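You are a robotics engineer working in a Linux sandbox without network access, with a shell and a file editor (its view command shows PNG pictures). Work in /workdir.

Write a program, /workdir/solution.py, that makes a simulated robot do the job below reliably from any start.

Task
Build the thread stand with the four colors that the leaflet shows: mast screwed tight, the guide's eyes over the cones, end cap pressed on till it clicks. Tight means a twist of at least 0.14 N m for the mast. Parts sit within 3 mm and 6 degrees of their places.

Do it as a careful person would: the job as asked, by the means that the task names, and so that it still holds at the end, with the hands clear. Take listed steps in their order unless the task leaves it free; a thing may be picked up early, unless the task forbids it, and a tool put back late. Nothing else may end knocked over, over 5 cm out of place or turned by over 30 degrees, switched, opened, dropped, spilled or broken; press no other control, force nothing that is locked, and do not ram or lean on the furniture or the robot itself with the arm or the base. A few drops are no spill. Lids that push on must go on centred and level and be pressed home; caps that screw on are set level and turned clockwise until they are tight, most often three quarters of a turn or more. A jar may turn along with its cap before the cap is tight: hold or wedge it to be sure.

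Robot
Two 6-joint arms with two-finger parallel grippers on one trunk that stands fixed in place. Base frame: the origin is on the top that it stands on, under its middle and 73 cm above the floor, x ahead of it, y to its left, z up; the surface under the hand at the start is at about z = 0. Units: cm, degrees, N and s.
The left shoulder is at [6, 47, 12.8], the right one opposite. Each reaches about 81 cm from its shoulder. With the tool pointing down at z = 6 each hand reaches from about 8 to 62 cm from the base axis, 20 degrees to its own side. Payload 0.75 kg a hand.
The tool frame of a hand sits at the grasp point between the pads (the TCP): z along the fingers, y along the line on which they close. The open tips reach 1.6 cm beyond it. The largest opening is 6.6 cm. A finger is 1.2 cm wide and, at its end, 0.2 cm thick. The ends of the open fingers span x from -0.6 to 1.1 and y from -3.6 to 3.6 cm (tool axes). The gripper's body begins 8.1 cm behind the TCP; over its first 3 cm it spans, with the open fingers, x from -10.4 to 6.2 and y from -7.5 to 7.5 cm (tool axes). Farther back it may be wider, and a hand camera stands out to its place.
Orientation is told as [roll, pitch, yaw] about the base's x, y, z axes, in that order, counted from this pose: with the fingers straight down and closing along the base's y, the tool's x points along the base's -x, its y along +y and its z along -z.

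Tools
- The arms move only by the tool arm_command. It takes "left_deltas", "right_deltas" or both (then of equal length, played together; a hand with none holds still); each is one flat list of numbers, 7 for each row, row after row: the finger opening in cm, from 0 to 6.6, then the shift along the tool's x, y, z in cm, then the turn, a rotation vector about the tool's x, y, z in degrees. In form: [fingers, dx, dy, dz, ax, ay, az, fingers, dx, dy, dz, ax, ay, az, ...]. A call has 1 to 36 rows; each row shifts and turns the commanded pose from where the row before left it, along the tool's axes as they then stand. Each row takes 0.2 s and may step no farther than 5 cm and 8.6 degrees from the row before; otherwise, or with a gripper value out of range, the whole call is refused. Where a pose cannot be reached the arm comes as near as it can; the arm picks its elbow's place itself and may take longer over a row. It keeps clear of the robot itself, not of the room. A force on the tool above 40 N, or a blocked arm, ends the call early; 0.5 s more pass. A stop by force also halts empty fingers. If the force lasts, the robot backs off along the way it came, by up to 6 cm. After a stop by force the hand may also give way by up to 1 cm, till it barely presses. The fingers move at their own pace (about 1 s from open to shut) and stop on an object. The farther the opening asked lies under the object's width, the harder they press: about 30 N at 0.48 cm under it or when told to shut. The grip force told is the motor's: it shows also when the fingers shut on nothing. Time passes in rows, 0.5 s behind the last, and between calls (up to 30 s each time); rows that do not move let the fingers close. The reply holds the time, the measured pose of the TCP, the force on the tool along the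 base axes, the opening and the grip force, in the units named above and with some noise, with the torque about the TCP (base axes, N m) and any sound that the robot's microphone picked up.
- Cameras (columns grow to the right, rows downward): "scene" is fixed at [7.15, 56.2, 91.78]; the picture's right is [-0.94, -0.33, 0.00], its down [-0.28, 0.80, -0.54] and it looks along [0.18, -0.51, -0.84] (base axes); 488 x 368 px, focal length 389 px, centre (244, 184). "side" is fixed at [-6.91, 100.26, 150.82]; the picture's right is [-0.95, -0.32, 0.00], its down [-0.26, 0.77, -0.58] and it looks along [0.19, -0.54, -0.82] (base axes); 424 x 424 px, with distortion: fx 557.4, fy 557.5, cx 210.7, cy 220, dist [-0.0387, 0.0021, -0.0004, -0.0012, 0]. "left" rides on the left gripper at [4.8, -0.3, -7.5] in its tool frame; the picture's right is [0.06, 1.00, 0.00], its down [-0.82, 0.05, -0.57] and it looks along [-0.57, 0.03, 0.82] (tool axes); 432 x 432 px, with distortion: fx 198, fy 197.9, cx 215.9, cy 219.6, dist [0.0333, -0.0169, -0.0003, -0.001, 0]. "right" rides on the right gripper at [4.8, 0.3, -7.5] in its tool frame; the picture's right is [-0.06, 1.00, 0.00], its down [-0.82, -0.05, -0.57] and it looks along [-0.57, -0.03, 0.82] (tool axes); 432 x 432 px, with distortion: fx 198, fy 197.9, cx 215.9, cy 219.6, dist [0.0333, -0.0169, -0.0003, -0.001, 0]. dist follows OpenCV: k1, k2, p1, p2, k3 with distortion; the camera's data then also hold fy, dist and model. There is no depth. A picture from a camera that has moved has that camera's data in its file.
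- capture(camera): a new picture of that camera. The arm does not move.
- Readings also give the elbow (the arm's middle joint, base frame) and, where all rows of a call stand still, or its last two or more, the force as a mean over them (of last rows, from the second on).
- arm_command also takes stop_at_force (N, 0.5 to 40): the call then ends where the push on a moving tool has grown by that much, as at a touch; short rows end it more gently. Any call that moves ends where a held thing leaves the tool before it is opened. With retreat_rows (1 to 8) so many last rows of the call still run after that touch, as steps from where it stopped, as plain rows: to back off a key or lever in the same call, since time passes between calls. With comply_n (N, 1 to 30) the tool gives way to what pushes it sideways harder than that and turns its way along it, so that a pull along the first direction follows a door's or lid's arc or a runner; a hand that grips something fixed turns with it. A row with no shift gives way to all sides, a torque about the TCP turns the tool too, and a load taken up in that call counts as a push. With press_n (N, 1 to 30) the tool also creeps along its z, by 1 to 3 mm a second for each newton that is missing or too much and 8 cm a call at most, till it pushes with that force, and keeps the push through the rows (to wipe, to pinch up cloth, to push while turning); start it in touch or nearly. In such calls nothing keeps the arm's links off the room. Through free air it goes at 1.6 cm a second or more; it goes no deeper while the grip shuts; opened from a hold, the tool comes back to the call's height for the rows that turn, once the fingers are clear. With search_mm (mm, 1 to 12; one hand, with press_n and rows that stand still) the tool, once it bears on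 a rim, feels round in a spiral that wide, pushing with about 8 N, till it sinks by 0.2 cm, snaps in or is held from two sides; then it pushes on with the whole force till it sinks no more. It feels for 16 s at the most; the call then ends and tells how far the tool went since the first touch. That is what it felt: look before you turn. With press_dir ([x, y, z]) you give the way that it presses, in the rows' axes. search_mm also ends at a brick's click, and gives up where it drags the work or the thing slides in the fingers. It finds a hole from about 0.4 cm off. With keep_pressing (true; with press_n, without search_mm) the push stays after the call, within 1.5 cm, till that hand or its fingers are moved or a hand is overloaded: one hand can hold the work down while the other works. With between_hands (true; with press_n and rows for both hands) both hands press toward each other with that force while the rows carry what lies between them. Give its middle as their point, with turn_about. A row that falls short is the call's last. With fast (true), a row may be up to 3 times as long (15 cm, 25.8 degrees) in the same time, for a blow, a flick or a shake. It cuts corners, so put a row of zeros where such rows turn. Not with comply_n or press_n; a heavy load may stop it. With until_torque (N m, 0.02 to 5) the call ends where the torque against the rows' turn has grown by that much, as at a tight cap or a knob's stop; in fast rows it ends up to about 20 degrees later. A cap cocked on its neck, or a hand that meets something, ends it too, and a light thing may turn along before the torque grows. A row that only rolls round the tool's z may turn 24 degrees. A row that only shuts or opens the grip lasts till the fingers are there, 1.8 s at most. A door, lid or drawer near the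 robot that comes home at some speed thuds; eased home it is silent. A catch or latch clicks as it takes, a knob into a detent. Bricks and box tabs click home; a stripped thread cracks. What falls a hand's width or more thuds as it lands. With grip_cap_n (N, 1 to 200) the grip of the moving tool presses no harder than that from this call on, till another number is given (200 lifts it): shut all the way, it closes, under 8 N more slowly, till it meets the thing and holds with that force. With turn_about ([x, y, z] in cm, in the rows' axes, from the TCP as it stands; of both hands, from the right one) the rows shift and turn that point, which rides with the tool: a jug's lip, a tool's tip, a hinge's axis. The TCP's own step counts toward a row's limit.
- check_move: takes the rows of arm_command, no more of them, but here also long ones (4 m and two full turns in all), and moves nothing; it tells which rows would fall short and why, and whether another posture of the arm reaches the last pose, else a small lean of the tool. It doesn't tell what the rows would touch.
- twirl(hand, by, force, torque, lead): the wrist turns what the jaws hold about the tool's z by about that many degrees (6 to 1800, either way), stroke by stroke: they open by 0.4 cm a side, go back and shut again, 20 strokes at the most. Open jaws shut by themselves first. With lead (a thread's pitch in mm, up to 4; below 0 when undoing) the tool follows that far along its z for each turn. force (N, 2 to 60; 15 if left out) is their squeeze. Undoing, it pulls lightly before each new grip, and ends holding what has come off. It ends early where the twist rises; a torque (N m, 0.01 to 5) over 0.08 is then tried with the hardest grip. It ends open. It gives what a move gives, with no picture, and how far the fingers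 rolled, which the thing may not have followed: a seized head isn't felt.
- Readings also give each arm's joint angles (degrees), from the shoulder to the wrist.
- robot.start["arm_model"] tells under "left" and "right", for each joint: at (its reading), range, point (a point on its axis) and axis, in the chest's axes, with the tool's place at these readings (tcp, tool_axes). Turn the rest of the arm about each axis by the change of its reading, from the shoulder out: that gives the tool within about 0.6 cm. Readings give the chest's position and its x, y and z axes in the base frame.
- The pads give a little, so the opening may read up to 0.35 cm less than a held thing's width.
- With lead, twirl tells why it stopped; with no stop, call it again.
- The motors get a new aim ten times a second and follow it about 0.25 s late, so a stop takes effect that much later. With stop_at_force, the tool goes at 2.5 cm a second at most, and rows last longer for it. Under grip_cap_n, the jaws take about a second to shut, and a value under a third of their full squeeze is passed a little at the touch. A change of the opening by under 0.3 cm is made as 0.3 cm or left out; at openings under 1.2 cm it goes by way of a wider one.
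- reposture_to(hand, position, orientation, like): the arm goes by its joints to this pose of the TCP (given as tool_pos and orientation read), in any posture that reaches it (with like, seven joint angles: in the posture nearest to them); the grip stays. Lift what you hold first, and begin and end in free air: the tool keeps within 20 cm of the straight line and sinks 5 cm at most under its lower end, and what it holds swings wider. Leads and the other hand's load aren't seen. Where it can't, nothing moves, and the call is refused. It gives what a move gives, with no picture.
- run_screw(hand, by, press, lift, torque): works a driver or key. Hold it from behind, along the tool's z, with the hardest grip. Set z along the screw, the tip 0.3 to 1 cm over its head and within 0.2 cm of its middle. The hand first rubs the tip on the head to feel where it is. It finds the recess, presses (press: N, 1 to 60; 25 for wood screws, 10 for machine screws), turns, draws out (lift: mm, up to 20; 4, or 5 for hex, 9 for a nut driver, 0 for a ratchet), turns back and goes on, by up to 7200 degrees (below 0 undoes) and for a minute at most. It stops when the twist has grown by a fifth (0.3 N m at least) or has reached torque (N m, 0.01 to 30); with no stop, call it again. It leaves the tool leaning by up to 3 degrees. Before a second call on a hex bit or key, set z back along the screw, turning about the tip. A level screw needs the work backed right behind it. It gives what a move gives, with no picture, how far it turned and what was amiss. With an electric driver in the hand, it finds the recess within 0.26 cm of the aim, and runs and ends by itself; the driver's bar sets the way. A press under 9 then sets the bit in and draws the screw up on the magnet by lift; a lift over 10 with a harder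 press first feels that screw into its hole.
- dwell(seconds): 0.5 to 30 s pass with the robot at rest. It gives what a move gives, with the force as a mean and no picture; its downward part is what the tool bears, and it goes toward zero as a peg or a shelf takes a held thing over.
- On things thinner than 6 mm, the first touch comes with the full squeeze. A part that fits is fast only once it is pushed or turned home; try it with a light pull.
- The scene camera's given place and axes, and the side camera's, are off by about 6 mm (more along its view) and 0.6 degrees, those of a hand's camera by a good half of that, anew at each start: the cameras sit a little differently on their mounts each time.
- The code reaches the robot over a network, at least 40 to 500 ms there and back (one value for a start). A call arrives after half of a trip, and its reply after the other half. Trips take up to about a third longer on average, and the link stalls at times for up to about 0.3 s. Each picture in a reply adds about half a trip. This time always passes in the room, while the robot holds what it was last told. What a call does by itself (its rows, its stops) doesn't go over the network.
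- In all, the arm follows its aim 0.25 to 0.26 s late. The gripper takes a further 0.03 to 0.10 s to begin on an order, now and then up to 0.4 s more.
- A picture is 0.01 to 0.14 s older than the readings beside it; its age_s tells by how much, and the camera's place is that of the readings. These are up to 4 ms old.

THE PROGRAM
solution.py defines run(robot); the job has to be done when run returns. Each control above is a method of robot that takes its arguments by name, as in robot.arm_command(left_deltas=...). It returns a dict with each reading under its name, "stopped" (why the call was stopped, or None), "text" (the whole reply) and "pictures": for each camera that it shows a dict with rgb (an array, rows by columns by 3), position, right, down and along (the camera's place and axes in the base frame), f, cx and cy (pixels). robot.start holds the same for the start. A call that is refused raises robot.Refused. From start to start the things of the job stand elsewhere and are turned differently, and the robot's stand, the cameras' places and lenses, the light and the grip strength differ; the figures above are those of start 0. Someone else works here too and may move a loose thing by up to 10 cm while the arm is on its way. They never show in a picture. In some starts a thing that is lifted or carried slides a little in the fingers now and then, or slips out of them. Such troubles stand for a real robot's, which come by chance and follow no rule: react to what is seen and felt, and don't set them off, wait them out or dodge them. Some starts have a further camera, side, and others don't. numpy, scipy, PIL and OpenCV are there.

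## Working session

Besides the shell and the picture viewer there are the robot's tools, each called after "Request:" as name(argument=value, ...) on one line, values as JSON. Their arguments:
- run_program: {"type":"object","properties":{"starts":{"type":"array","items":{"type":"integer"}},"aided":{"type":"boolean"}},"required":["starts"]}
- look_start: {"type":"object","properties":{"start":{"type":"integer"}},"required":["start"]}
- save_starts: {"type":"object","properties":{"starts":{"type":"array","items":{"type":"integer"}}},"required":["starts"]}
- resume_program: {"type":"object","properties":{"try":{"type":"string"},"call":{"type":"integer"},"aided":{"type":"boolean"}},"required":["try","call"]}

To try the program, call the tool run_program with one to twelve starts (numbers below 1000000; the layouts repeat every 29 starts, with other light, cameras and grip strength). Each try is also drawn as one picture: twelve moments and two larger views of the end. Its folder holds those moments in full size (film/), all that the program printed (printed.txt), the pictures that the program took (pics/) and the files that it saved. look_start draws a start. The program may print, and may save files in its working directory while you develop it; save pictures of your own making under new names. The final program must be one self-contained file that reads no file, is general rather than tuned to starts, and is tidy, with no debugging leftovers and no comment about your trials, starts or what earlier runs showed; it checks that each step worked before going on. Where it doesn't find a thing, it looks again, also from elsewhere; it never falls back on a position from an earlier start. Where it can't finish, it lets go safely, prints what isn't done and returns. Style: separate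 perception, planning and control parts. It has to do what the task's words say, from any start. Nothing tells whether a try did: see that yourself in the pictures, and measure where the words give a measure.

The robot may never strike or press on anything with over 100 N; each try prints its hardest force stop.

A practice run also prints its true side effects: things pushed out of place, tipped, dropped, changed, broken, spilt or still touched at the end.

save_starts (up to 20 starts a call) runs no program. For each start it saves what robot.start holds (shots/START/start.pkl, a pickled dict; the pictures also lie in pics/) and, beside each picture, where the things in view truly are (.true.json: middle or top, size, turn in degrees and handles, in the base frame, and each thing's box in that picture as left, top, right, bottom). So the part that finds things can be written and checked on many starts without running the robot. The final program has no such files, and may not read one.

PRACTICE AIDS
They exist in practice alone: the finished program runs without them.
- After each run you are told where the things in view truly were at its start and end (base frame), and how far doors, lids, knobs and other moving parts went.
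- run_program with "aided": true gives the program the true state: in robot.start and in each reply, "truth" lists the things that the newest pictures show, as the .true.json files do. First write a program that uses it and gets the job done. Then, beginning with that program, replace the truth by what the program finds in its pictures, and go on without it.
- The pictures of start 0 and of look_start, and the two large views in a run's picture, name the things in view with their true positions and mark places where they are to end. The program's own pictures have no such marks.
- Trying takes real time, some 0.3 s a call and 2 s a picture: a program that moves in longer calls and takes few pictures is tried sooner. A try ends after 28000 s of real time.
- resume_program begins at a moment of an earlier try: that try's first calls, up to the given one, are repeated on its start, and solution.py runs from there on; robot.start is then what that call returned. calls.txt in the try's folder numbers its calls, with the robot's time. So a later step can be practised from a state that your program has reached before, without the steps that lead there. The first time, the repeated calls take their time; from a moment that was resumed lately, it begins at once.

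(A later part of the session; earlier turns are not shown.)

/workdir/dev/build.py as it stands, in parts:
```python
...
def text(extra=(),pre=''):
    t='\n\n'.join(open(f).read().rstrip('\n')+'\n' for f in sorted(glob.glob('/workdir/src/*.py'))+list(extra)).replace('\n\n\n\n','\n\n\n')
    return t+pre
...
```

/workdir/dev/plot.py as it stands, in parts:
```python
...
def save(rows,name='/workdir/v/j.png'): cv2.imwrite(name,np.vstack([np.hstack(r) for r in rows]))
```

Request:
run_program(starts=[22,170,171,172,173,174,175,176,177,178,179,180])

```text
start 22: the simulator could not run this start; take another

start 170: the program ran to its end; ended at 687 s after 455 calls; force stops 0; side effects: none; picture: runs/058_start170/film.png
truly, at the start (base frame, cm): cone stand base middle [29.8, -3.0, 4.8], turned -90.0 degrees; cone holder middle [26.0, 19.0, 3.0], turned -90.0 degrees; cone holder middle [26.0, 27.8, 3.0], turned -90.0 degrees; cone holder middle [34.8, 19.0, 3.0], turned -90.0 degrees; cone holder middle [46.1, 32.1, 3.0], turned -156.0 degrees; blue thread cone middle [45.1, -26.0, 6.1], turned 19.0 degrees; white thread cone middle [26.0, -24.5, 6.1], turned -90.0 degrees; black thread cone middle [34.6, -44.2, 6.1], turned 62.0 degrees; beige thread cone middle [35.0, -24.5, 6.1], turned -90.0 degrees; thread guide middle [43.2, -3.0, 1.6], turned -90.0 degrees; mast middle [27.0, 36.8, 13.8], turned -90.0 degrees; end cap middle [44.9, 38.3, 1.9], turned 91.0 degrees; red thread cone middle [26.0, -33.5, 6.1], turned -90.0 degrees; green work board middle [34.5, -3.0, 0.5], turned -90.0 degrees; leaflet middle [62.4, 11.6, 13.3], turned -89.0 degrees; peg block middle [27.0, 36.8, 2.5], turned -90.0 degrees
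truly, at the end (base frame, cm): cone stand base middle [29.8, -3.0, 4.8], turned -90.0 degrees; cone holder middle [27.3, 0.7, 4.6], turned -107.0 degrees; cone holder middle [27.2, -14.2, 4.6], turned 119.0 degrees; cone holder middle [27.3, 8.3, 4.6], turned -98.0 degrees; cone holder middle [27.3, -6.8, 4.6], turned -166.0 degrees; blue thread cone middle [27.4, 8.2, 8.1], turned 20.0 degrees; white thread cone middle [27.3, 0.7, 8.1], turned -76.0 degrees; black thread cone middle [27.2, -6.8, 8.1], turned 121.0 degrees; beige thread cone middle [27.2, -14.2, 8.1], turned -69.0 degrees; thread guide middle [43.2, -3.0, 1.6], turned -90.0 degrees; mast middle [45.0, -8.5, 2.3], turned -41.0 degrees; end cap middle [44.9, 38.3, 1.9], turned 91.0 degrees; red thread cone middle [26.0, -33.5, 6.1], turned -90.0 degrees; peg block middle [27.0, 36.8, 2.5], turned -90.0 degrees
The leaflet shows: blue, white, black, beige
mast: the mast is not where it was put
mast: there is no mast that can be brought to its seat
mast: there is no mast that can be brought to its seat
mast: there is no mast that can be brought to its seat
mast: there is no mast that can be brought to its seat
mast: there is no mast that can be brought to its seat
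Stopped: gave up on the mast. Not done: mast, thread guide, end cap.

start 171: the program ran to its end; ended at 681 s after 405 calls; force stops 0; side effects: none; picture: runs/058_start171/film.png
truly, at the start (base frame, cm): cone stand base middle [23.7, 8.7, 4.7], turned 115.0 degrees; cone holder middle [26.0, 29.0, 3.0], turned -90.0 degrees; cone holder middle [26.0, 37.8, 3.0], turned -90.0 degrees; cone holder middle [34.8, 29.0, 3.0], turned -90.0 degrees; cone holder middle [40.9, 44.6, 3.0], turned -7.0 degrees; blue thread cone middle [44.2, -18.8, 6.1], turned 20.0 degrees; white thread cone middle [26.0, -14.5, 6.1], turned -90.0 degrees; black thread cone middle [34.6, -32.8, 6.1], turned -46.0 degrees; beige thread cone middle [35.0, -14.5, 6.1], turned -90.0 degrees; thread guide middle [43.2, 7.0, 1.6], turned -90.0 degrees; mast middle [27.0, 46.8, 13.8], turned -83.0 degrees; end cap middle [45.6, 34.6, 1.9], turned 115.0 degrees; leaflet middle [61.8, 21.7, 13.3], turned -87.0 degrees; peg block middle [27.0, 46.8, 2.5], turned -90.0 degrees; green work board middle [34.5, 7.0, 0.5], turned -90.0 degrees; red thread cone middle [26.0, -23.5, 6.1], turned -90.0 degrees
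truly, at the end (base frame, cm): cone stand base middle [23.6, 8.7, 4.7], turned 115.0 degrees; cone holder middle [24.3, 13.1, 4.6], turned -92.0 degrees; cone holder middle [21.2, 19.9, 4.5], turned 167.0 degrees; cone holder middle [30.6, -0.5, 4.7], turned -98.0 degrees; cone holder middle [27.5, 6.4, 4.6], turned -63.0 degrees; blue thread cone middle [30.3, -0.6, 8.2], turned 64.0 degrees; white thread cone middle [27.3, 6.5, 8.2], turned -65.0 degrees; black thread cone middle [23.9, 13.1, 8.1], turned -56.0 degrees; beige thread cone middle [20.9, 19.8, 8.1], turned -136.0 degrees; thread guide middle [21.9, 8.0, 24.2], turned 115.0 degrees; mast middle [19.8, 7.0, 14.7], turned -153.0 degrees; end cap middle [19.2, 6.8, 25.8], turned 89.0 degrees; red thread cone middle [26.0, -23.5, 6.1], turned -90.0 degrees; peg block middle [27.0, 46.8, 2.5], turned -90.0 degrees; green work board middle [34.5, 7.0, 0.5], turned -90.0 degrees
The leaflet shows: blue, white, black, beige
The thread stand is built.

start 172: the program ran to its end; ended at 932 s after 529 calls; force stops 0; side effects: none; picture: runs/058_start172/film.png
truly, at the start (base frame, cm): cone stand base middle [29.8, 2.0, 4.8], turned -90.0 degrees; cone holder middle [26.0, 24.0, 3.0], turned -90.0 degrees; cone holder middle [26.0, 32.8, 3.0], turned -90.0 degrees; cone holder middle [34.8, 24.0, 3.0], turned -90.0 degrees; cone holder middle [41.1, 33.4, 3.0], turned -58.0 degrees; blue thread cone middle [32.7, -38.4, 6.1], turned -156.0 degrees; white thread cone middle [26.0, -19.5, 6.1], turned -90.0 degrees; black thread cone middle [45.5, -22.0, 6.1], turned -169.0 degrees; beige thread cone middle [35.0, -19.5, 6.1], turned -90.0 degrees; thread guide middle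 [43.2, 2.0, 1.6], turned -90.0 degrees; mast middle [27.0, 41.8, 13.8], turned -90.0 degrees; end cap middle [21.1, 18.3, 1.9], turned -45.0 degrees; red thread cone middle [26.0, -28.5, 6.1], turned -90.0 degrees; green work board middle [34.5, 2.0, 0.5], turned -90.0 degrees; leaflet middle [62.1, 21.6, 13.3], turned -93.0 degrees; peg block middle [27.0, 41.8, 2.5], turned -90.0 degrees
truly, at the end (base frame, cm): cone stand base middle [29.8, 2.1, 4.8], turned -90.0 degrees; cone holder middle [27.2, -1.6, 4.6], turned -116.0 degrees; cone holder middle [27.3, -9.2, 4.6], turned -158.0 degrees; cone holder middle [27.3, 5.9, 4.6], turned -127.0 degrees; cone holder middle [27.2, 13.3, 4.6], turned -97.0 degrees; blue thread cone middle [27.1, 13.3, 8.1], turned -107.0 degrees; white thread cone middle [27.4, 6.0, 8.1], turned -83.0 degrees; black thread cone middle [27.2, -1.5, 8.1], turned -143.0 degrees; beige thread cone middle [27.4, -9.2, 8.1], turned -83.0 degrees; thread guide middle [30.6, 2.1, 24.4], turned -90.0 degrees; mast middle [33.5, 2.1, 15.0], turned -125.0 degrees; end cap middle [33.5, 2.1, 26.1], turned -146.0 degrees; red thread cone middle [26.0, -28.4, 6.1], turned -90.0 degrees; peg block middle [27.0, 41.9, 2.5], turned -90.0 degrees
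The leaflet shows: blue, white, black, beige
The thread stand is built.

start 173: the program ran to its end; ended at 742 s after 487 calls; force stops 0; side effects: none; picture: runs/058_start173/film.png
truly, at the start (base frame, cm): cone stand base middle [29.8, 2.0, 4.8], turned -90.0 degrees; cone holder middle [43.4, 36.1, 3.0], turned 151.0 degrees; cone holder middle [44.5, 26.9, 3.0], turned 18.0 degrees; cone holder middle [34.8, 24.0, 3.0], turned -90.0 degrees; cone holder middle [35.2, 39.7, 3.0], turned -168.0 degrees; blue thread cone middle [35.0, -28.5, 6.1], turned -90.0 degrees; white thread cone middle [43.2, -25.5, 6.1], turned 67.0 degrees; black thread cone middle [38.6, -37.6, 6.1], turned 7.0 degrees; beige thread cone middle [35.0, -19.5, 6.1], turned -90.0 degrees; thread guide middle [43.2, 2.0, 1.6], turned -90.0 degrees; mast middle [27.0, 41.8, 13.8], turned -90.0 degrees; end cap middle [24.0, 50.3, 1.0], turned 131.0 degrees; red thread cone middle [26.0, -28.5, 6.1], turned -90.0 degrees; green work board middle [34.5, 2.0, 0.5], turned -90.0 degrees; leaflet middle [60.0, 18.5, 13.3], turned -89.0 degrees; peg block middle [27.0, 41.8, 2.5], turned -90.0 degrees
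truly, at the end (base frame, cm): cone stand base middle [29.8, 2.0, 4.8], turned -90.0 degrees; cone holder middle [27.3, 5.8, 4.6], turned 137.0 degrees; cone holder middle [27.4, -1.8, 4.6], turned 8.0 degrees; cone holder middle [27.3, 13.3, 4.6], turned -109.0 degrees; cone holder middle [27.3, -9.2, 4.6], turned -54.0 degrees; blue thread cone middle [27.2, 13.4, 8.1], turned -99.0 degrees; white thread cone middle [27.2, 5.7, 8.1], turned 73.0 degrees; black thread cone middle [27.3, -1.7, 8.1], turned 47.0 degrees; beige thread cone middle [27.3, -9.2, 8.1], turned -88.0 degrees; thread guide middle [30.7, 2.0, 24.4], turned -89.0 degrees; mast middle [33.5, 2.0, 15.0], turned -149.0 degrees; end cap middle [33.5, 2.0, 26.1], turned -164.0 degrees; red thread cone middle [26.0, -28.5, 6.1], turned -90.0 degrees; peg block middle [27.0, 41.8, 2.5], turned -90.0 degrees
The leaflet shows: blue, white, black, beige
The thread stand is built.

start 174: the program ran to its end; ended at 848 s after 484 calls; force stops 0; side effects: none; picture: runs/058_start174/film.png
truly, at the start (base frame, cm): cone stand base middle [20.6, 3.8, 4.6], turned 110.0 degrees; cone holder middle [42.8, 38.9, 3.0], turned 33.0 degrees; cone holder middle [26.0, 32.8, 3.0], turned -90.0 degrees; cone holder middle [34.8, 24.0, 3.0], turned -90.0 degrees; cone holder middle [34.8, 32.8, 3.0], turned -90.0 degrees; blue thread cone middle [35.3, -37.1, 6.1], turned -91.0 degrees; white thread cone middle [26.0, -19.5, 6.1], turned -90.0 degrees; black thread cone middle [26.0, -37.5, 6.1], turned -90.0 degrees; beige thread cone middle [35.0, -19.5, 6.1], turned -90.0 degrees; thread guide middle [43.2, 2.0, 1.6], turned -90.0 degrees; mast middle [27.0, 41.8, 13.8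], turned -90.0 degrees; end cap middle [33.7, 43.9, 1.9], turned 61.0 degrees; green work board middle [34.5, 2.0, 0.5], turned -90.0 degrees; red thread cone middle [26.0, -28.5, 6.1], turned -90.0 degrees; leaflet middle [60.9, 11.4, 13.3], turned -86.0 degrees; peg block middle [27.0, 41.8, 2.5], turned -90.0 degrees
truly, at the end (base frame, cm): cone stand base middle [19.7, 3.7, 4.4], turned 114.0 degrees; cone holder middle [23.5, 1.3, 4.5], turned -11.0 degrees; cone holder middle [17.5, 14.9, 4.0], turned 169.0 degrees; cone holder middle [26.5, -5.7, 4.8], turned -146.0 degrees; cone holder middle [20.4, 8.1, 4.2], turned -106.0 degrees; blue thread cone middle [26.1, -5.7, 8.3], turned -40.0 degrees; white thread cone middle [23.0, 1.4, 8.0], turned -55.0 degrees; black thread cone middle [20.1, 8.1, 7.7], turned -49.0 degrees; beige thread cone middle [17.1, 14.8, 7.5], turned -49.0 degrees; thread guide middle [17.2, 3.3, 23.8], turned 114.0 degrees; mast middle [15.4, 2.2, 14.2], turned -146.0 degrees; end cap middle [14.5, 2.2, 25.4], turned -60.0 degrees; red thread cone middle [26.0, -28.5, 6.1], turned -90.0 degrees; peg block middle [27.0, 41.8, 2.5], turned -90.0 degrees
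The leaflet shows: blue, white, black, beige
cone holder: the cone holder is no longer where it was
The thread stand is built.

start 175: the program ran to its end; ended at 731 s after 446 calls; force stops 0; side effects: none; picture: runs/058_start175/film.png
truly, at the start (base frame, cm): cone stand base middle [24.8, 3.9, 4.8], turned 70.0 degrees; cone holder middle [26.0, 24.0, 3.0], turned -90.0 degrees; cone holder middle [42.5, 42.6, 3.0], turned 160.0 degrees; cone holder middle [34.8, 24.0, 3.0], turned -90.0 degrees; cone holder middle [40.5, 33.9, 3.0], turned 105.0 degrees; blue thread cone middle [35.4, -34.8, 6.1], turned -42.0 degrees; white thread cone middle [44.3, -29.5, 6.1], turned 8.0 degrees; black thread cone middle [26.0, -37.5, 6.1], turned -90.0 degrees; beige thread cone middle [35.0, -19.5, 6.1], turned -90.0 degrees; thread guide middle [43.5, -10.1, 1.6], turned -90.0 degrees; mast middle [27.0, 41.8, 13.8], turned -90.0 degrees; end cap middle [47.0, 26.6, 1.9], turned 23.0 degrees; green work board middle [34.5, 2.0, 0.5], turned -90.0 degrees; red thread cone middle [26.0, -28.5, 6.1], turned -90.0 degrees; leaflet middle [60.8, 16.5, 13.3], turned -87.0 degrees; peg block middle [27.0, 41.8, 2.5], turned -90.0 degrees
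truly, at the end (base frame, cm): cone stand base middle [24.8, 3.9, 4.8], turned 70.0 degrees; cone holder middle [23.3, -7.4, 4.6], turned -111.0 degrees; cone holder middle [28.4, 6.6, 4.6], turned 108.0 degrees; cone holder middle [31.0, 13.7, 4.6], turned -119.0 degrees; cone holder middle [25.9, -0.4, 4.6], turned 61.0 degrees; blue thread cone middle [23.1, -7.4, 8.1], turned -2.0 degrees; white thread cone middle [26.0, -0.4, 8.1], turned 57.0 degrees; black thread cone middle [28.4, 6.8, 8.1], turned -58.0 degrees; beige thread cone middle [31.0, 13.7, 8.1], turned 56.0 degrees; thread guide middle [23.9, 4.1, 24.4], turned 68.0 degrees; mast middle [21.3, 5.2, 15.0], turned -142.0 degrees; end cap middle [21.3, 5.2, 26.1], turned -163.0 degrees; red thread cone middle [26.0, -28.5, 6.1], turned -90.0 degrees; peg block middle [27.0, 41.8, 2.5], turned -90.0 degrees
The leaflet shows: blue, white, black, beige
The thread stand is built.

start 176: the program ran to its end; ended at 654 s after 473 calls; force stops 0; side effects: none; picture: runs/058_start176/film.png
truly, at the start (base frame, cm): cone stand base middle [23.3, 13.2, 4.6], turned -57.0 degrees; cone holder middle [26.0, 34.0, 3.0], turned -90.0 degrees; cone holder middle [44.1, 43.4, 3.0], turned 152.0 degrees; cone holder middle [34.8, 34.0, 3.0], turned -90.0 degrees; cone holder middle [42.3, 34.8, 3.0], turned 27.0 degrees; blue thread cone middle [35.0, -18.5, 6.1], turned -90.0 degrees; white thread cone middle [44.7, -14.9, 6.1], turned 150.0 degrees; black thread cone middle [36.6, -27.1, 6.1], turned -130.0 degrees; beige thread cone middle [35.0, -9.5, 6.1], turned -90.0 degrees; thread guide middle [44.4, 15.5, 1.6], turned 90.0 degrees; mast middle [27.0, 51.8, 13.8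], turned -90.0 degrees; end cap middle [44.4, 52.0, 1.9], turned 60.0 degrees; red thread cone middle [26.0, -18.5, 6.1], turned -90.0 degrees; peg block middle [27.0, 51.8, 2.5], turned -90.0 degrees; green work board middle [34.5, 12.0, 0.5], turned -90.0 degrees; leaflet middle [60.6, 19.6, 13.3], turned -89.0 degrees
truly, at the end (base frame, cm): cone stand base middle [23.2, 13.3, 4.6], turned -57.0 degrees; cone holder middle [19.1, 15.1, 4.1], turned -137.0 degrees; cone holder middle [27.2, 2.6, 4.6], turned 32.0 degrees; cone holder middle [15.0, 21.3, 3.9], turned -135.0 degrees; cone holder middle [23.1, 8.8, 4.4], turned -19.0 degrees; blue thread cone middle [14.8, 21.4, 7.5], turned -117.0 degrees; white thread cone middle [18.9, 15.3, 7.7], turned -165.0 degrees; black thread cone middle [22.8, 8.9, 7.9], turned -94.0 degrees; beige thread cone middle [26.8, 2.6, 8.2], turned -46.0 degrees; thread guide middle [22.7, 13.7, 24.2], turned -57.0 degrees; mast middle [25.7, 15.3, 15.0], turned -152.0 degrees; end cap middle [25.0, 15.3, 26.1], turned 33.0 degrees; red thread cone middle [26.0, -18.5, 6.1], turned -90.0 degrees; peg block middle [27.0, 51.8, 2.5], turned -90.0 degrees; green work board middle [34.5, 12.0, 0.5], turned -90.0 degrees
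The leaflet shows: blue, white, black, beige
The thread stand is built.

start 177: the program ran to its end; ended at 738 s after 491 calls; force stops 0; side effects: none; picture: runs/058_start177/film.png
truly, at the start (base frame, cm): cone stand base middle [26.2, -3.4, 4.8], turned -113.0 degrees; cone holder middle [26.0, 19.0, 3.0], turned -90.0 degrees; cone holder middle [43.2, 32.2, 3.0], turned -110.0 degrees; cone holder middle [34.8, 19.0, 3.0], turned -90.0 degrees; cone holder middle [43.6, 24.0, 3.0], turned 112.0 degrees; blue thread cone middle [41.0, -34.3, 6.1], turned -14.0 degrees; white thread cone middle [26.0, -24.5, 6.1], turned -90.0 degrees; black thread cone middle [33.6, -55.9, 2.2], turned -172.0 degrees; beige thread cone middle [35.0, -24.5, 6.1], turned -90.0 degrees; thread guide middle [43.2, -3.0, 1.6], turned -90.0 degrees; mast middle [27.0, 36.8, 13.8], turned -90.0 degrees; end cap middle [40.2, 40.1, 1.9], turned 90.0 degrees; red thread cone middle [26.0, -33.5, 6.1], turned -90.0 degrees; green work board middle [34.5, -3.0, 0.5], turned -90.0 degrees; leaflet middle [60.6, 7.0, 13.3], turned -90.0 degrees; peg block middle [27.0, 36.8, 2.5], turned -90.0 degrees
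truly, at the end (base frame, cm): cone stand base middle [26.2, -3.4, 4.8], turned -113.0 degrees; cone holder middle [25.4, 1.0, 4.6], turned -110.0 degrees; cone holder middle [19.5, -12.8, 4.6], turned -121.0 degrees; cone holder middle [28.4, 7.9, 4.6], turned -98.0 degrees; cone holder middle [22.4, -5.8, 4.6], turned 177.0 degrees; blue thread cone middle [28.3, 8.0, 8.1], turned 40.0 degrees; white thread cone middle [25.5, 1.2, 8.1], turned -75.0 degrees; black thread cone middle [22.5, -5.8, 8.1], turned -170.0 degrees; beige thread cone middle [19.4, -12.6, 8.1], turned -53.0 degrees; thread guide middle [27.0, -3.8, 24.4], turned -113.0 degrees; mast middle [29.6, -4.9, 15.0], turned -129.0 degrees; end cap middle [29.6, -4.9, 26.1], turned -28.0 degrees; red thread cone middle [26.0, -33.5, 6.1], turned -90.0 degrees; peg block middle [27.0, 36.8, 2.5], turned -90.0 degrees
The leaflet shows: blue, white, black, beige
cone holder: the cone holder is no longer where it was
The thread stand is built.

start 178: the program ran to its end; ended at 719 s after 427 calls; force stops 0; side effects: none; picture: runs/058_start178/film.png
truly, at the start (base frame, cm): cone stand base middle [25.8, 1.4, 4.8], turned -76.0 degrees; cone holder middle [26.0, 24.0, 3.0], turned -90.0 degrees; cone holder middle [26.0, 32.8, 3.0], turned -90.0 degrees; cone holder middle [34.8, 24.0, 3.0], turned -90.0 degrees; cone holder middle [37.6, 43.9, 3.0], turned 85.0 degrees; blue thread cone middle [39.9, -35.3, 6.1], turned 146.0 degrees; white thread cone middle [26.0, -19.5, 6.1], turned -90.0 degrees; black thread cone middle [30.9, -39.8, 6.1], turned 17.0 degrees; beige thread cone middle [35.0, -19.5, 6.1], turned -90.0 degrees; thread guide middle [43.2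, 2.0, 1.6], turned -90.0 degrees; mast middle [27.0, 41.8, 13.8], turned -90.0 degrees; end cap middle [42.9, 28.4, 1.9], turned -132.0 degrees; green work board middle [34.5, 2.0, 0.5], turned -90.0 degrees; red thread cone middle [26.0, -28.5, 6.1], turned -90.0 degrees; leaflet middle [63.5, 5.0, 13.3], turned -90.0 degrees; peg block middle [27.0, 41.8, 2.5], turned -90.0 degrees
truly, at the end (base frame, cm): cone stand base middle [25.8, 1.4, 4.8], turned -76.0 degrees; cone holder middle [22.5, 4.5, 4.6], turned -120.0 degrees; cone holder middle [24.2, -2.8, 4.6], turned -102.0 degrees; cone holder middle [20.7, 11.8, 4.6], turned -110.0 degrees; cone holder middle [26.1, -10.0, 4.6], turned 149.0 degrees; blue thread cone middle [20.8, 11.9, 8.1], turned -68.0 degrees; white thread cone middle [22.5, 4.6, 8.1], turned -75.0 degrees; black thread cone middle [24.2, -2.8, 8.1], turned 64.0 degrees; beige thread cone middle [26.0, -9.9, 8.1], turned -66.0 degrees; thread guide middle [26.6, 1.6, 24.4], turned -76.0 degrees; mast middle [29.4, 2.3, 15.0], turned -132.0 degrees; end cap middle [29.3, 2.3, 26.1], turned 171.0 degrees; red thread cone middle [26.0, -28.5, 6.1], turned -90.0 degrees; peg block middle [27.0, 41.8, 2.5], turned -90.0 degrees
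The leaflet shows: blue, white, black, beige
The thread stand is built.

start 179: the program ran to its end; ended at 751 s after 498 calls; force stops 0; side effects: cs guide is still touched; picture: runs/058_start179/film.png
truly, at the start (base frame, cm): cone stand base middle [27.3, 2.3, 4.8], turned 92.0 degrees; cone holder middle [36.2, 44.4, 3.0], turned 6.0 degrees; cone holder middle [26.0, 32.8, 3.0], turned -90.0 degrees; cone holder middle [34.8, 24.0, 3.0], turned -90.0 degrees; cone holder middle [44.2, 26.0, 3.0], turned -127.0 degrees; blue thread cone middle [43.2, -24.9, 6.1], turned 41.0 degrees; white thread cone middle [26.0, -19.5, 6.1], turned -90.0 degrees; black thread cone middle [37.8, -38.8, 6.1], turned 123.0 degrees; beige thread cone middle [35.0, -19.5, 6.1], turned -90.0 degrees; thread guide middle [43.2, 2.0, 1.6], turned -90.0 degrees; mast middle [27.0, 41.8, 13.8], turned -90.0 degrees; end cap middle [43.9, 39.5, 1.9], turned -49.0 degrees; red thread cone middle [26.0, -28.5, 6.1], turned -90.0 degrees; green work board middle [34.5, 2.0, 0.5], turned -90.0 degrees; leaflet middle [62.6, 5.2, 13.3], turned -89.0 degrees; peg block middle [27.0, 41.8, 2.5], turned -90.0 degrees
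truly, at the end (base frame, cm): cone stand base middle [27.1, 2.3, 4.8], turned 91.0 degrees; cone holder middle [29.4, 13.5, 4.6], turned 57.0 degrees; cone holder middle [29.5, 6.1, 4.6], turned 159.0 degrees; cone holder middle [29.7, -1.4, 4.6], turned -118.0 degrees; cone holder middle [29.8, -8.9, 4.6], turned -160.0 degrees; blue thread cone middle [29.7, -9.0, 8.1], turned 86.0 degrees; white thread cone middle [29.8, -1.3, 8.1], turned -77.0 degrees; black thread cone middle [29.6, 6.1, 8.1], turned 122.0 degrees; beige thread cone middle [29.5, 13.4, 8.1], turned -12.0 degrees; thread guide middle [25.2, 36.0, 32.1], turned -110.0 degrees; mast middle [23.4, 2.2, 15.0], turned -101.0 degrees; end cap middle [43.9, 39.5, 1.9], turned -49.0 degrees; red thread cone middle [26.0, -28.5, 6.1], turned -90.0 degrees; peg block middle [27.0, 41.8, 2.5], turned -90.0 degrees
The leaflet shows: blue, white, black, beige
thread guide: there is no room to set the thread guide down
thread guide: there is no room to set the thread guide down
thread guide: there is no room to set the thread guide down
thread guide: there is no room to set the thread guide down
thread guide: there is no room to set the thread guide down
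thread guide: there is no room to set the thread guide down
Stopped: gave up on the thread guide. Not done: thread guide, end cap.
The hands are not parked: there is no room to set the thread guide down.

start 180: the program ran to its end; ended at 681 s after 423 calls; force stops 0; side effects: none; picture: runs/058_start180/film.png
truly, at the start (base frame, cm): cone stand base middle [22.4, 1.9, 4.6], turned -123.0 degrees; cone holder middle [26.0, 24.0, 3.0], turned -90.0 degrees; cone holder middle [39.6, 40.5, 3.0], turned 20.0 degrees; cone holder middle [34.8, 24.0, 3.0], turned -90.0 degrees; cone holder middle [43.0, 29.9, 3.0], turned -169.0 degrees; blue thread cone middle [39.3, -34.9, 6.1], turned 33.0 degrees; white thread cone middle [26.0, -19.5, 6.1], turned -90.0 degrees; black thread cone middle [33.9, -51.6, 2.2], turned -151.0 degrees; beige thread cone middle [35.0, -19.5, 6.1], turned -90.0 degrees; thread guide middle [43.2, 2.0, 1.6], turned -90.0 degrees; mast middle [27.0, 41.8, 13.8], turned -90.0 degrees; end cap middle [35.0, 32.3, 1.9], turned 79.0 degrees; red thread cone middle [26.0, -28.5, 6.1], turned -90.0 degrees; green work board middle [34.5, 2.0, 0.5], turned -90.0 degrees; leaflet middle [59.7, 10.6, 13.3], turned -90.0 degrees; peg block middle [27.0, 41.8, 2.5], turned -90.0 degrees
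truly, at the end (base frame, cm): cone stand base middle [22.4, 2.0, 4.6], turned -122.0 degrees; cone holder middle [22.2, 6.5, 4.4], turned -122.0 degrees; cone holder middle [14.2, -6.1, 3.8], turned -55.0 degrees; cone holder middle [26.3, 12.9, 4.6], turned -118.0 degrees; cone holder middle [18.2, 0.2, 4.1], turned 166.0 degrees; blue thread cone middle [26.1, 13.0, 8.2], turned 104.0 degrees; white thread cone middle [21.9, 6.7, 7.9], turned 21.0 degrees; black thread cone middle [17.9, 0.3, 7.6], turned 81.0 degrees; beige thread cone middle [14.0, -6.2, 7.4], turned -61.0 degrees; thread guide middle [21.8, 1.5, 24.2], turned -122.0 degrees; mast middle [24.8, 0.0, 15.0], turned -140.0 degrees; end cap middle [24.1, 0.0, 26.1], turned 11.0 degrees; red thread cone middle [26.0, -28.5, 6.1], turned -90.0 degrees; peg block middle [27.0, 41.8, 2.5], turned -90.0 degrees
The leaflet shows: blue, white, black, beige
The thread stand is built.
```

View /workdir/runs/058_start170/film.png

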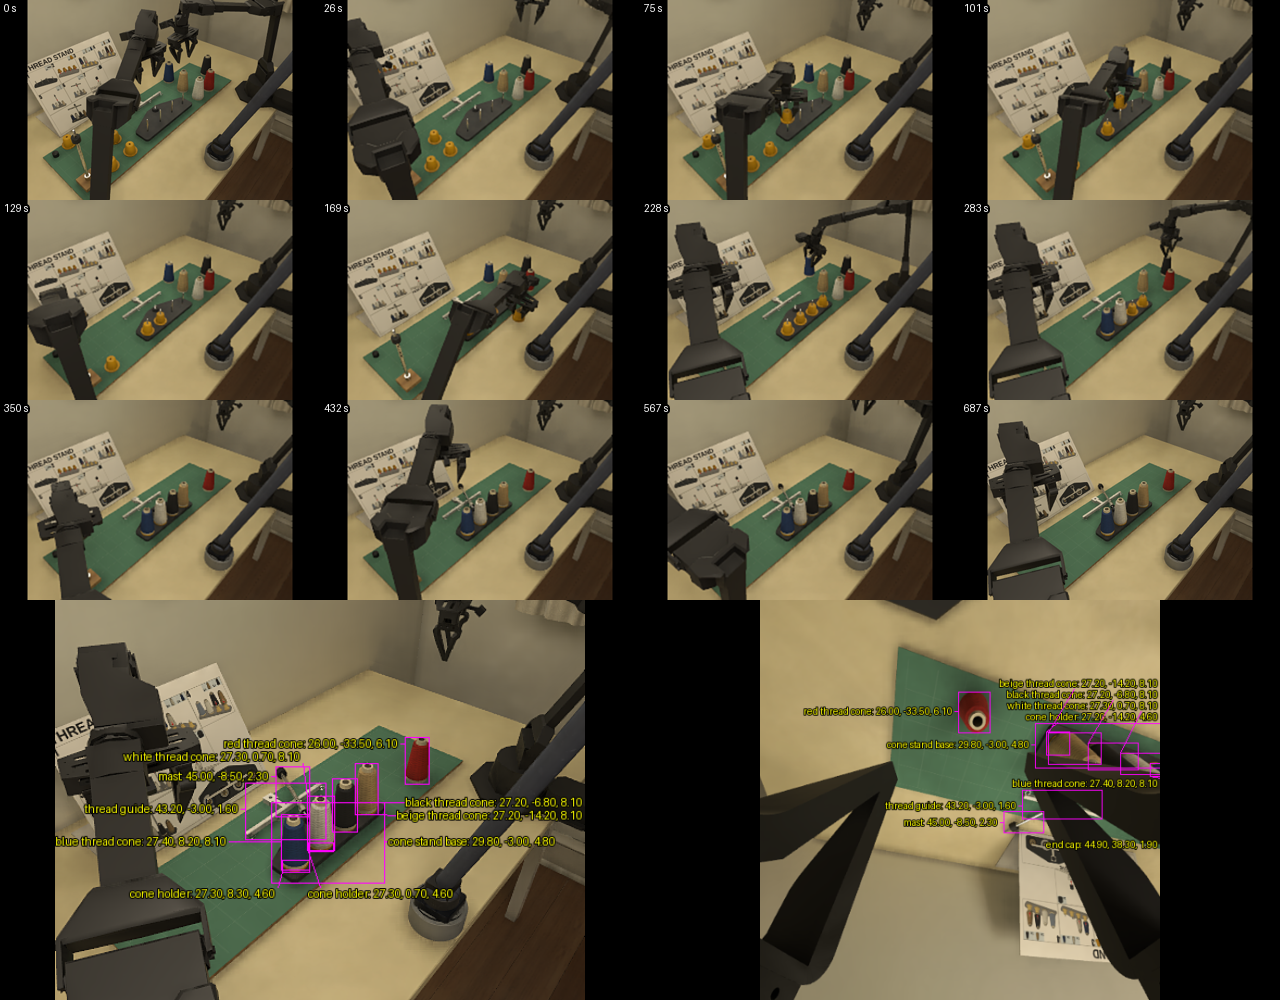

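View /workdir/runs/058_start179/film.png

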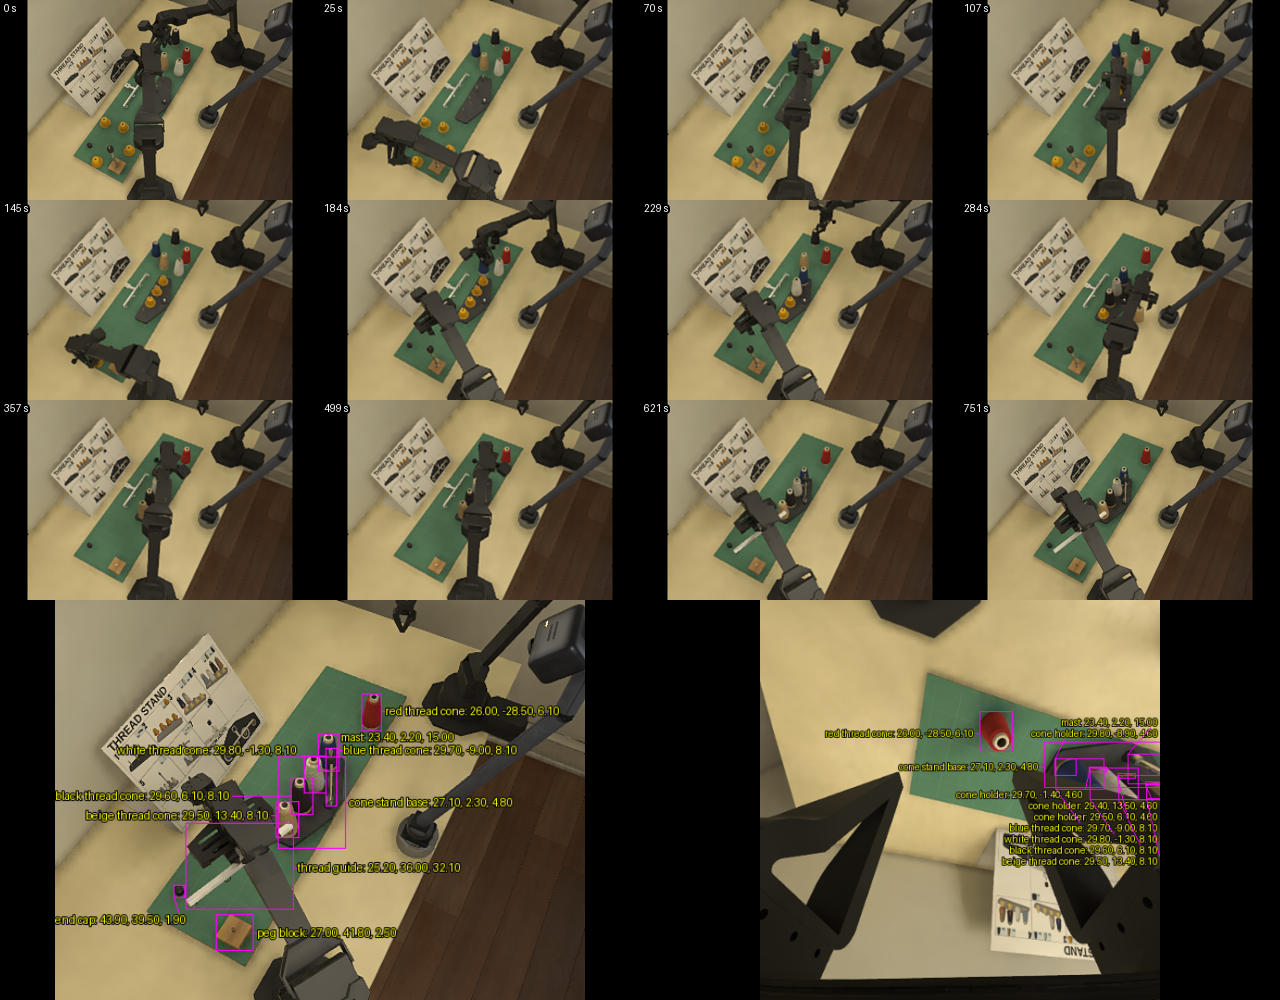

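```bash
cd /workdir && ls runs/058_start170 runs/058_start170/pics | head -20; ls runs/058_start170/pics | wc -l; sed -n 250,330p runs/058_start170/calls.txt | cut -c1-200
```

```text
runs/058_start170:
calls.txt
film
film.png
pics
printed.txt
solution.py

runs/058_start170/pics:
000_left.json
000_left.png
000_right.json
000_right.png
000_scene.json
000_scene.png
000_side.json
000_side.png
001_left.json
001_left.png
002_right.json
334
250 358.5 s arm_command
251 358.7 s capture
252 361.8 s arm_command
253 362.7 s arm_command
254 363.6 s arm_command
255 364.5 s arm_command
256 365.6 s arm_command
257 366.6 s arm_command
258 367.5 s arm_command
259 369.0 s arm_command
260 369.2 s capture
261 370.9 s arm_command
262 371.1 s capture
263 373.9 s arm_command
264 374.8 s arm_command
265 375.8 s arm_command
266 376.7 s arm_command
267 377.6 s arm_command
268 378.6 s arm_command
269 379.5 s arm_command
270 380.4 s arm_command
271 381.4 s arm_command
272 382.3 s arm_command
273 383.8 s arm_command
274 384.0 s capture
275 385.7 s arm_command
276 385.9 s capture
277 388.7 s arm_command
278 389.6 s arm_command
279 390.6 s arm_command
280 391.5 s arm_command
281 392.4 s arm_command
282 393.4 s arm_command
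283 394.3 s arm_command
284 395.2 s arm_command
285 396.2 s arm_command
286 397.7 s arm_command
287 397.9 s capture
288 399.6 s arm_command
289 399.8 s capture
290 402.8 s arm_command
291 403.8 s arm_command
292 404.7 s arm_command
293 405.6 s arm_command
294 406.5 s arm_command
295 407.4 s arm_command
296 408.3 s arm_command
297 409.3 s arm_command
298 410.2 s arm_command
299 410.4 s capture
300 411.7 s arm_command
301 412.8 s arm_command
302 413.9 s arm_command
303 414.1 s capture
304 417.8 s arm_command
305 419.0 s arm_command
306 420.5 s arm_command
307 422.4 s arm_command
308 422.6 s capture
309 425.2 s arm_command
310 429.4 s arm_command
311 431.7 s arm_command
312 434.1 s arm_command
313 435.0 s arm_command
314 435.2 s capture
315 435.5 s capture
316 438.2 s arm_command
317 438.4 s capture
318 438.8 s capture
319 444.8 s arm_command
320 445.1 s capture
321 445.4 s capture
322 449.3 s arm_command
323 449.5 s capture
324 449.8 s capture
325 452.1 s arm_command
326 452.3 s capture
327 452.6 s capture
328 456.9 s arm_command
329 457.1 s capture
330 457.4 s capture
```

```bash
cd /workdir && ls runs/058_start170/pics/*.png | sed 's/.*\///' | tr '\n' ' ' | cut -c1-1200; echo; awk '$4=="capture"{n++; printf "%s:%d ",$1,n} END{print ""}' runs/058_start170/calls.txt | cut -c1-1000; awk '$4=="capture"{n++; printf "%s:%d(%s) ",$1,n,$2} END{print ""}' runs/058_start179/calls.txt | cut -c1-2500
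```

```text
000_left.png 000_right.png 000_scene.png 000_side.png 001_left.png 002_right.png 005_left.png 006_right.png 009_left.png 010_right.png 013_left.png 014_right.png 016_left.png 017_right.png 020_left.png 021_right.png 023_left.png 024_right.png 027_left.png 028_right.png 031_left.png 032_right.png 036_left.png 042_left.png 045_left.png 057_left.png 060_left.png 065_left.png 067_left.png 073_left.png 076_left.png 087_left.png 090_left.png 094_left.png 097_left.png 103_left.png 105_left.png 114_left.png 117_left.png 121_left.png 124_left.png 129_left.png 132_left.png 138_left.png 142_right.png 148_right.png 150_right.png 164_right.png 166_right.png 171_right.png 173_right.png 179_right.png 181_right.png 189_right.png 192_right.png 196_right.png 198_right.png 204_right.png 206_right.png 215_right.png 217_right.png 221_right.png 224_right.png 229_right.png 231_right.png 241_right.png 243_right.png 247_right.png 250_right.png 255_right.png 257_right.png 266_right.png 268_right.png 272_right.png 275_left.png 281_left.png 283_left.png 285_left.png 295_left.png 297_left.png 309_left.png 311_left.png 323_left.png 325_left.png 336_left.png 340_left.png 345_left.png 352_left.png 353_right.png 3

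1:1 2:2 5:3 6:4 8:5 9:6 11:7 12:8 14:9 15:10 17:11 18:12 20:13 21:14 23:15 24:16 26:17 27:18 30:19 35:20 37:21 48:22 50:23 54:24 56:25 61:26 63:27 73:28 75:29 79:30 81:31 86:32 88:33 96:34 98:35 102:36 104:37 109:38 111:39 117:40 120:41 125:42 127:43 140:44 142:45 146:46 148:47 153:48 155:49 163:50 165:51 169:52 171:53 176:54 178:55 186:56 188:57 192:58 194:59 199:60 201:61 210:62 212:63 216:64 218:65 223:66 225:67 233:68 235:69 239:70 242:71 247:72 249:73 251:74 260:75 262:76 274:77 276:78 287:79 289:80 299:81 303:82 308:83 314:84 315:85 317:86 318:87 320:88 321:89 323:90 324:91 326:92 327:93 329:94 330:95 332:96 333:97 335:98 336:99 343:100 344:101 346:102 347:103 349:104 350:105 352:106 353:107 355:108 356:109 358:110 359:111 361:112 362:113 364:114 365:115 372:116 373:117 375:118 376:119 378:120 379:121 381:122 382:123 384:124 385:125 387:126 388:127 390:128 391:129 393:130 394:131 401:132 402:133 404:134 405:135 407:136 408:137 410:138 411:139 413:140 414:141 416:142 417:143 419:1
1:1(0.1) 2:2(0.1) 5:3(4.0) 6:4(4.0) 8:5(6.5) 9:6(6.6) 11:7(12.4) 12:8(12.5) 14:9(16.0) 15:10(16.1) 17:11(18.1) 18:12(18.2) 20:13(22.1) 21:14(22.2) 23:15(24.6) 24:16(24.7) 26:17(28.6) 27:18(28.7) 30:19(54.1) 35:20(59.9) 37:21(64.3) 48:22(73.0) 50:23(75.6) 54:24(81.0) 56:25(85.4) 61:26(91.0) 63:27(94.8) 72:28(101.8) 74:29(104.4) 78:30(108.4) 80:31(114.1) 85:32(119.7) 87:33(125.0) 95:34(131.5) 97:35(134.0) 101:36(139.6) 103:37(144.7) 107:38(149.7) 109:39(154.2) 118:40(161.2) 120:41(163.7) 124:42(167.7) 127:43(173.8) 132:44(179.9) 134:45(184.3) 143:46(191.2) 145:47(193.5) 149:48(197.6) 151:49(200.7) 156:50(206.8) 158:51(211.4) 166:52(217.6) 168:53(220.1) 172:54(224.2) 174:55(228.7) 179:56(234.3) 181:57(241.7) 189:58(247.8) 191:59(250.5) 195:60(254.5) 197:61(258.2) 202:62(263.8) 204:63(268.7) 210:64(275.4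) 213:65(284.2) 218:66(289.8) 220:67(292.8) 229:68(300.0) 231:69(302.3) 235:70(306.4) 237:71(310.1) 242:72(315.7) 244:73(320.8) 246:74(322.1) 255:75(330.7) 257:76(332.0) 271:77(344.0) 275:78(347.0) 280:79(361.6) 282:80(366.9) 348:81(522.1) 350:82(527.0) 355:83(532.5) 357:84(537.1) 363:85(543.7) 365:86(545.9) 370:87(551.5) 372:88(557.5) 374:89(559.5) 376:90(561.8) 378:91(563.7) 387:92(572.2) 390:93(575.5) 392:94(577.2) 394:95(582.1) 396:96(585.7) 401:97(596.8) 403:98(599.3) 405:99(605.1) 407:100(608.6) 409:101(610.7) 411:102(614.8) 413:103(617.2) 415:104(621.1) 418:105(625.4) 421:106(628.6) 423:107(631.1) 425:108(637.0) 427:109(640.4) 429:110(642.5) 431:111(646.2) 433:112(648.6) 435:113(652.5) 438:114(656.8) 441:115(659.9) 443:116(662.3) 445:117(668.2) 447:118(671.7) 449:119(673.7) 451:120(677.4) 453:121(679.9) 455:122(683.8) 458:123(688.1) 461:124(691.2) 463:125(693.6) 465:126(699.5) 467:127(703.0) 469:128(705.0) 471:129(708.9) 473:130(711.4) 475:131(715.3) 478:132(719.6) 481:133(722.7) 483:134(725.2) 485:135(731.1) 487:136(734.6) 489:137(736.6) 491:138(740.5) 493:139(743.0) 495:140(746.9) 498:141(751.1) 
```

```bash
cd /workdir && cat > dev/sheet.py <<'EOF'
import sys,glob
from PIL import Image,ImageDraw
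run,a,b=sys.argv[1],int(sys.argv[2]),int(sys.argv[3]); cols=int(sys.argv[4]) if len(sys.argv)>4 else 4
fs=sorted(f for f in glob.glob(f'/workdir/runs/{run}/pics/*.png') if not f.split('/')[-1].startswith('000'))[a-1:b]
W=Image.new('RGB',(432*cols,432*((len(fs)+cols-1)//cols)))
for i,f in enumerate(fs):
    m=Image.open(f).convert('RGB').point(lambda v:int(255*(v/255)**.7)); ImageDraw.Draw(m).text((4,4),f'{a+i} '+f.split('/')[-1],fill='red'); W.paste(m,(432*(i%cols),432*(i//cols)))
W.save('/workdir/v/'+(sys.argv[5] if len(sys.argv)>5 else 'm.png'))
EOF
python3 dev/sheet.py 058_start170 72 83 4 m1.png; python3 dev/sheet.py 058_start179 83 98 4 m2.png
```

```text
(no output)
```

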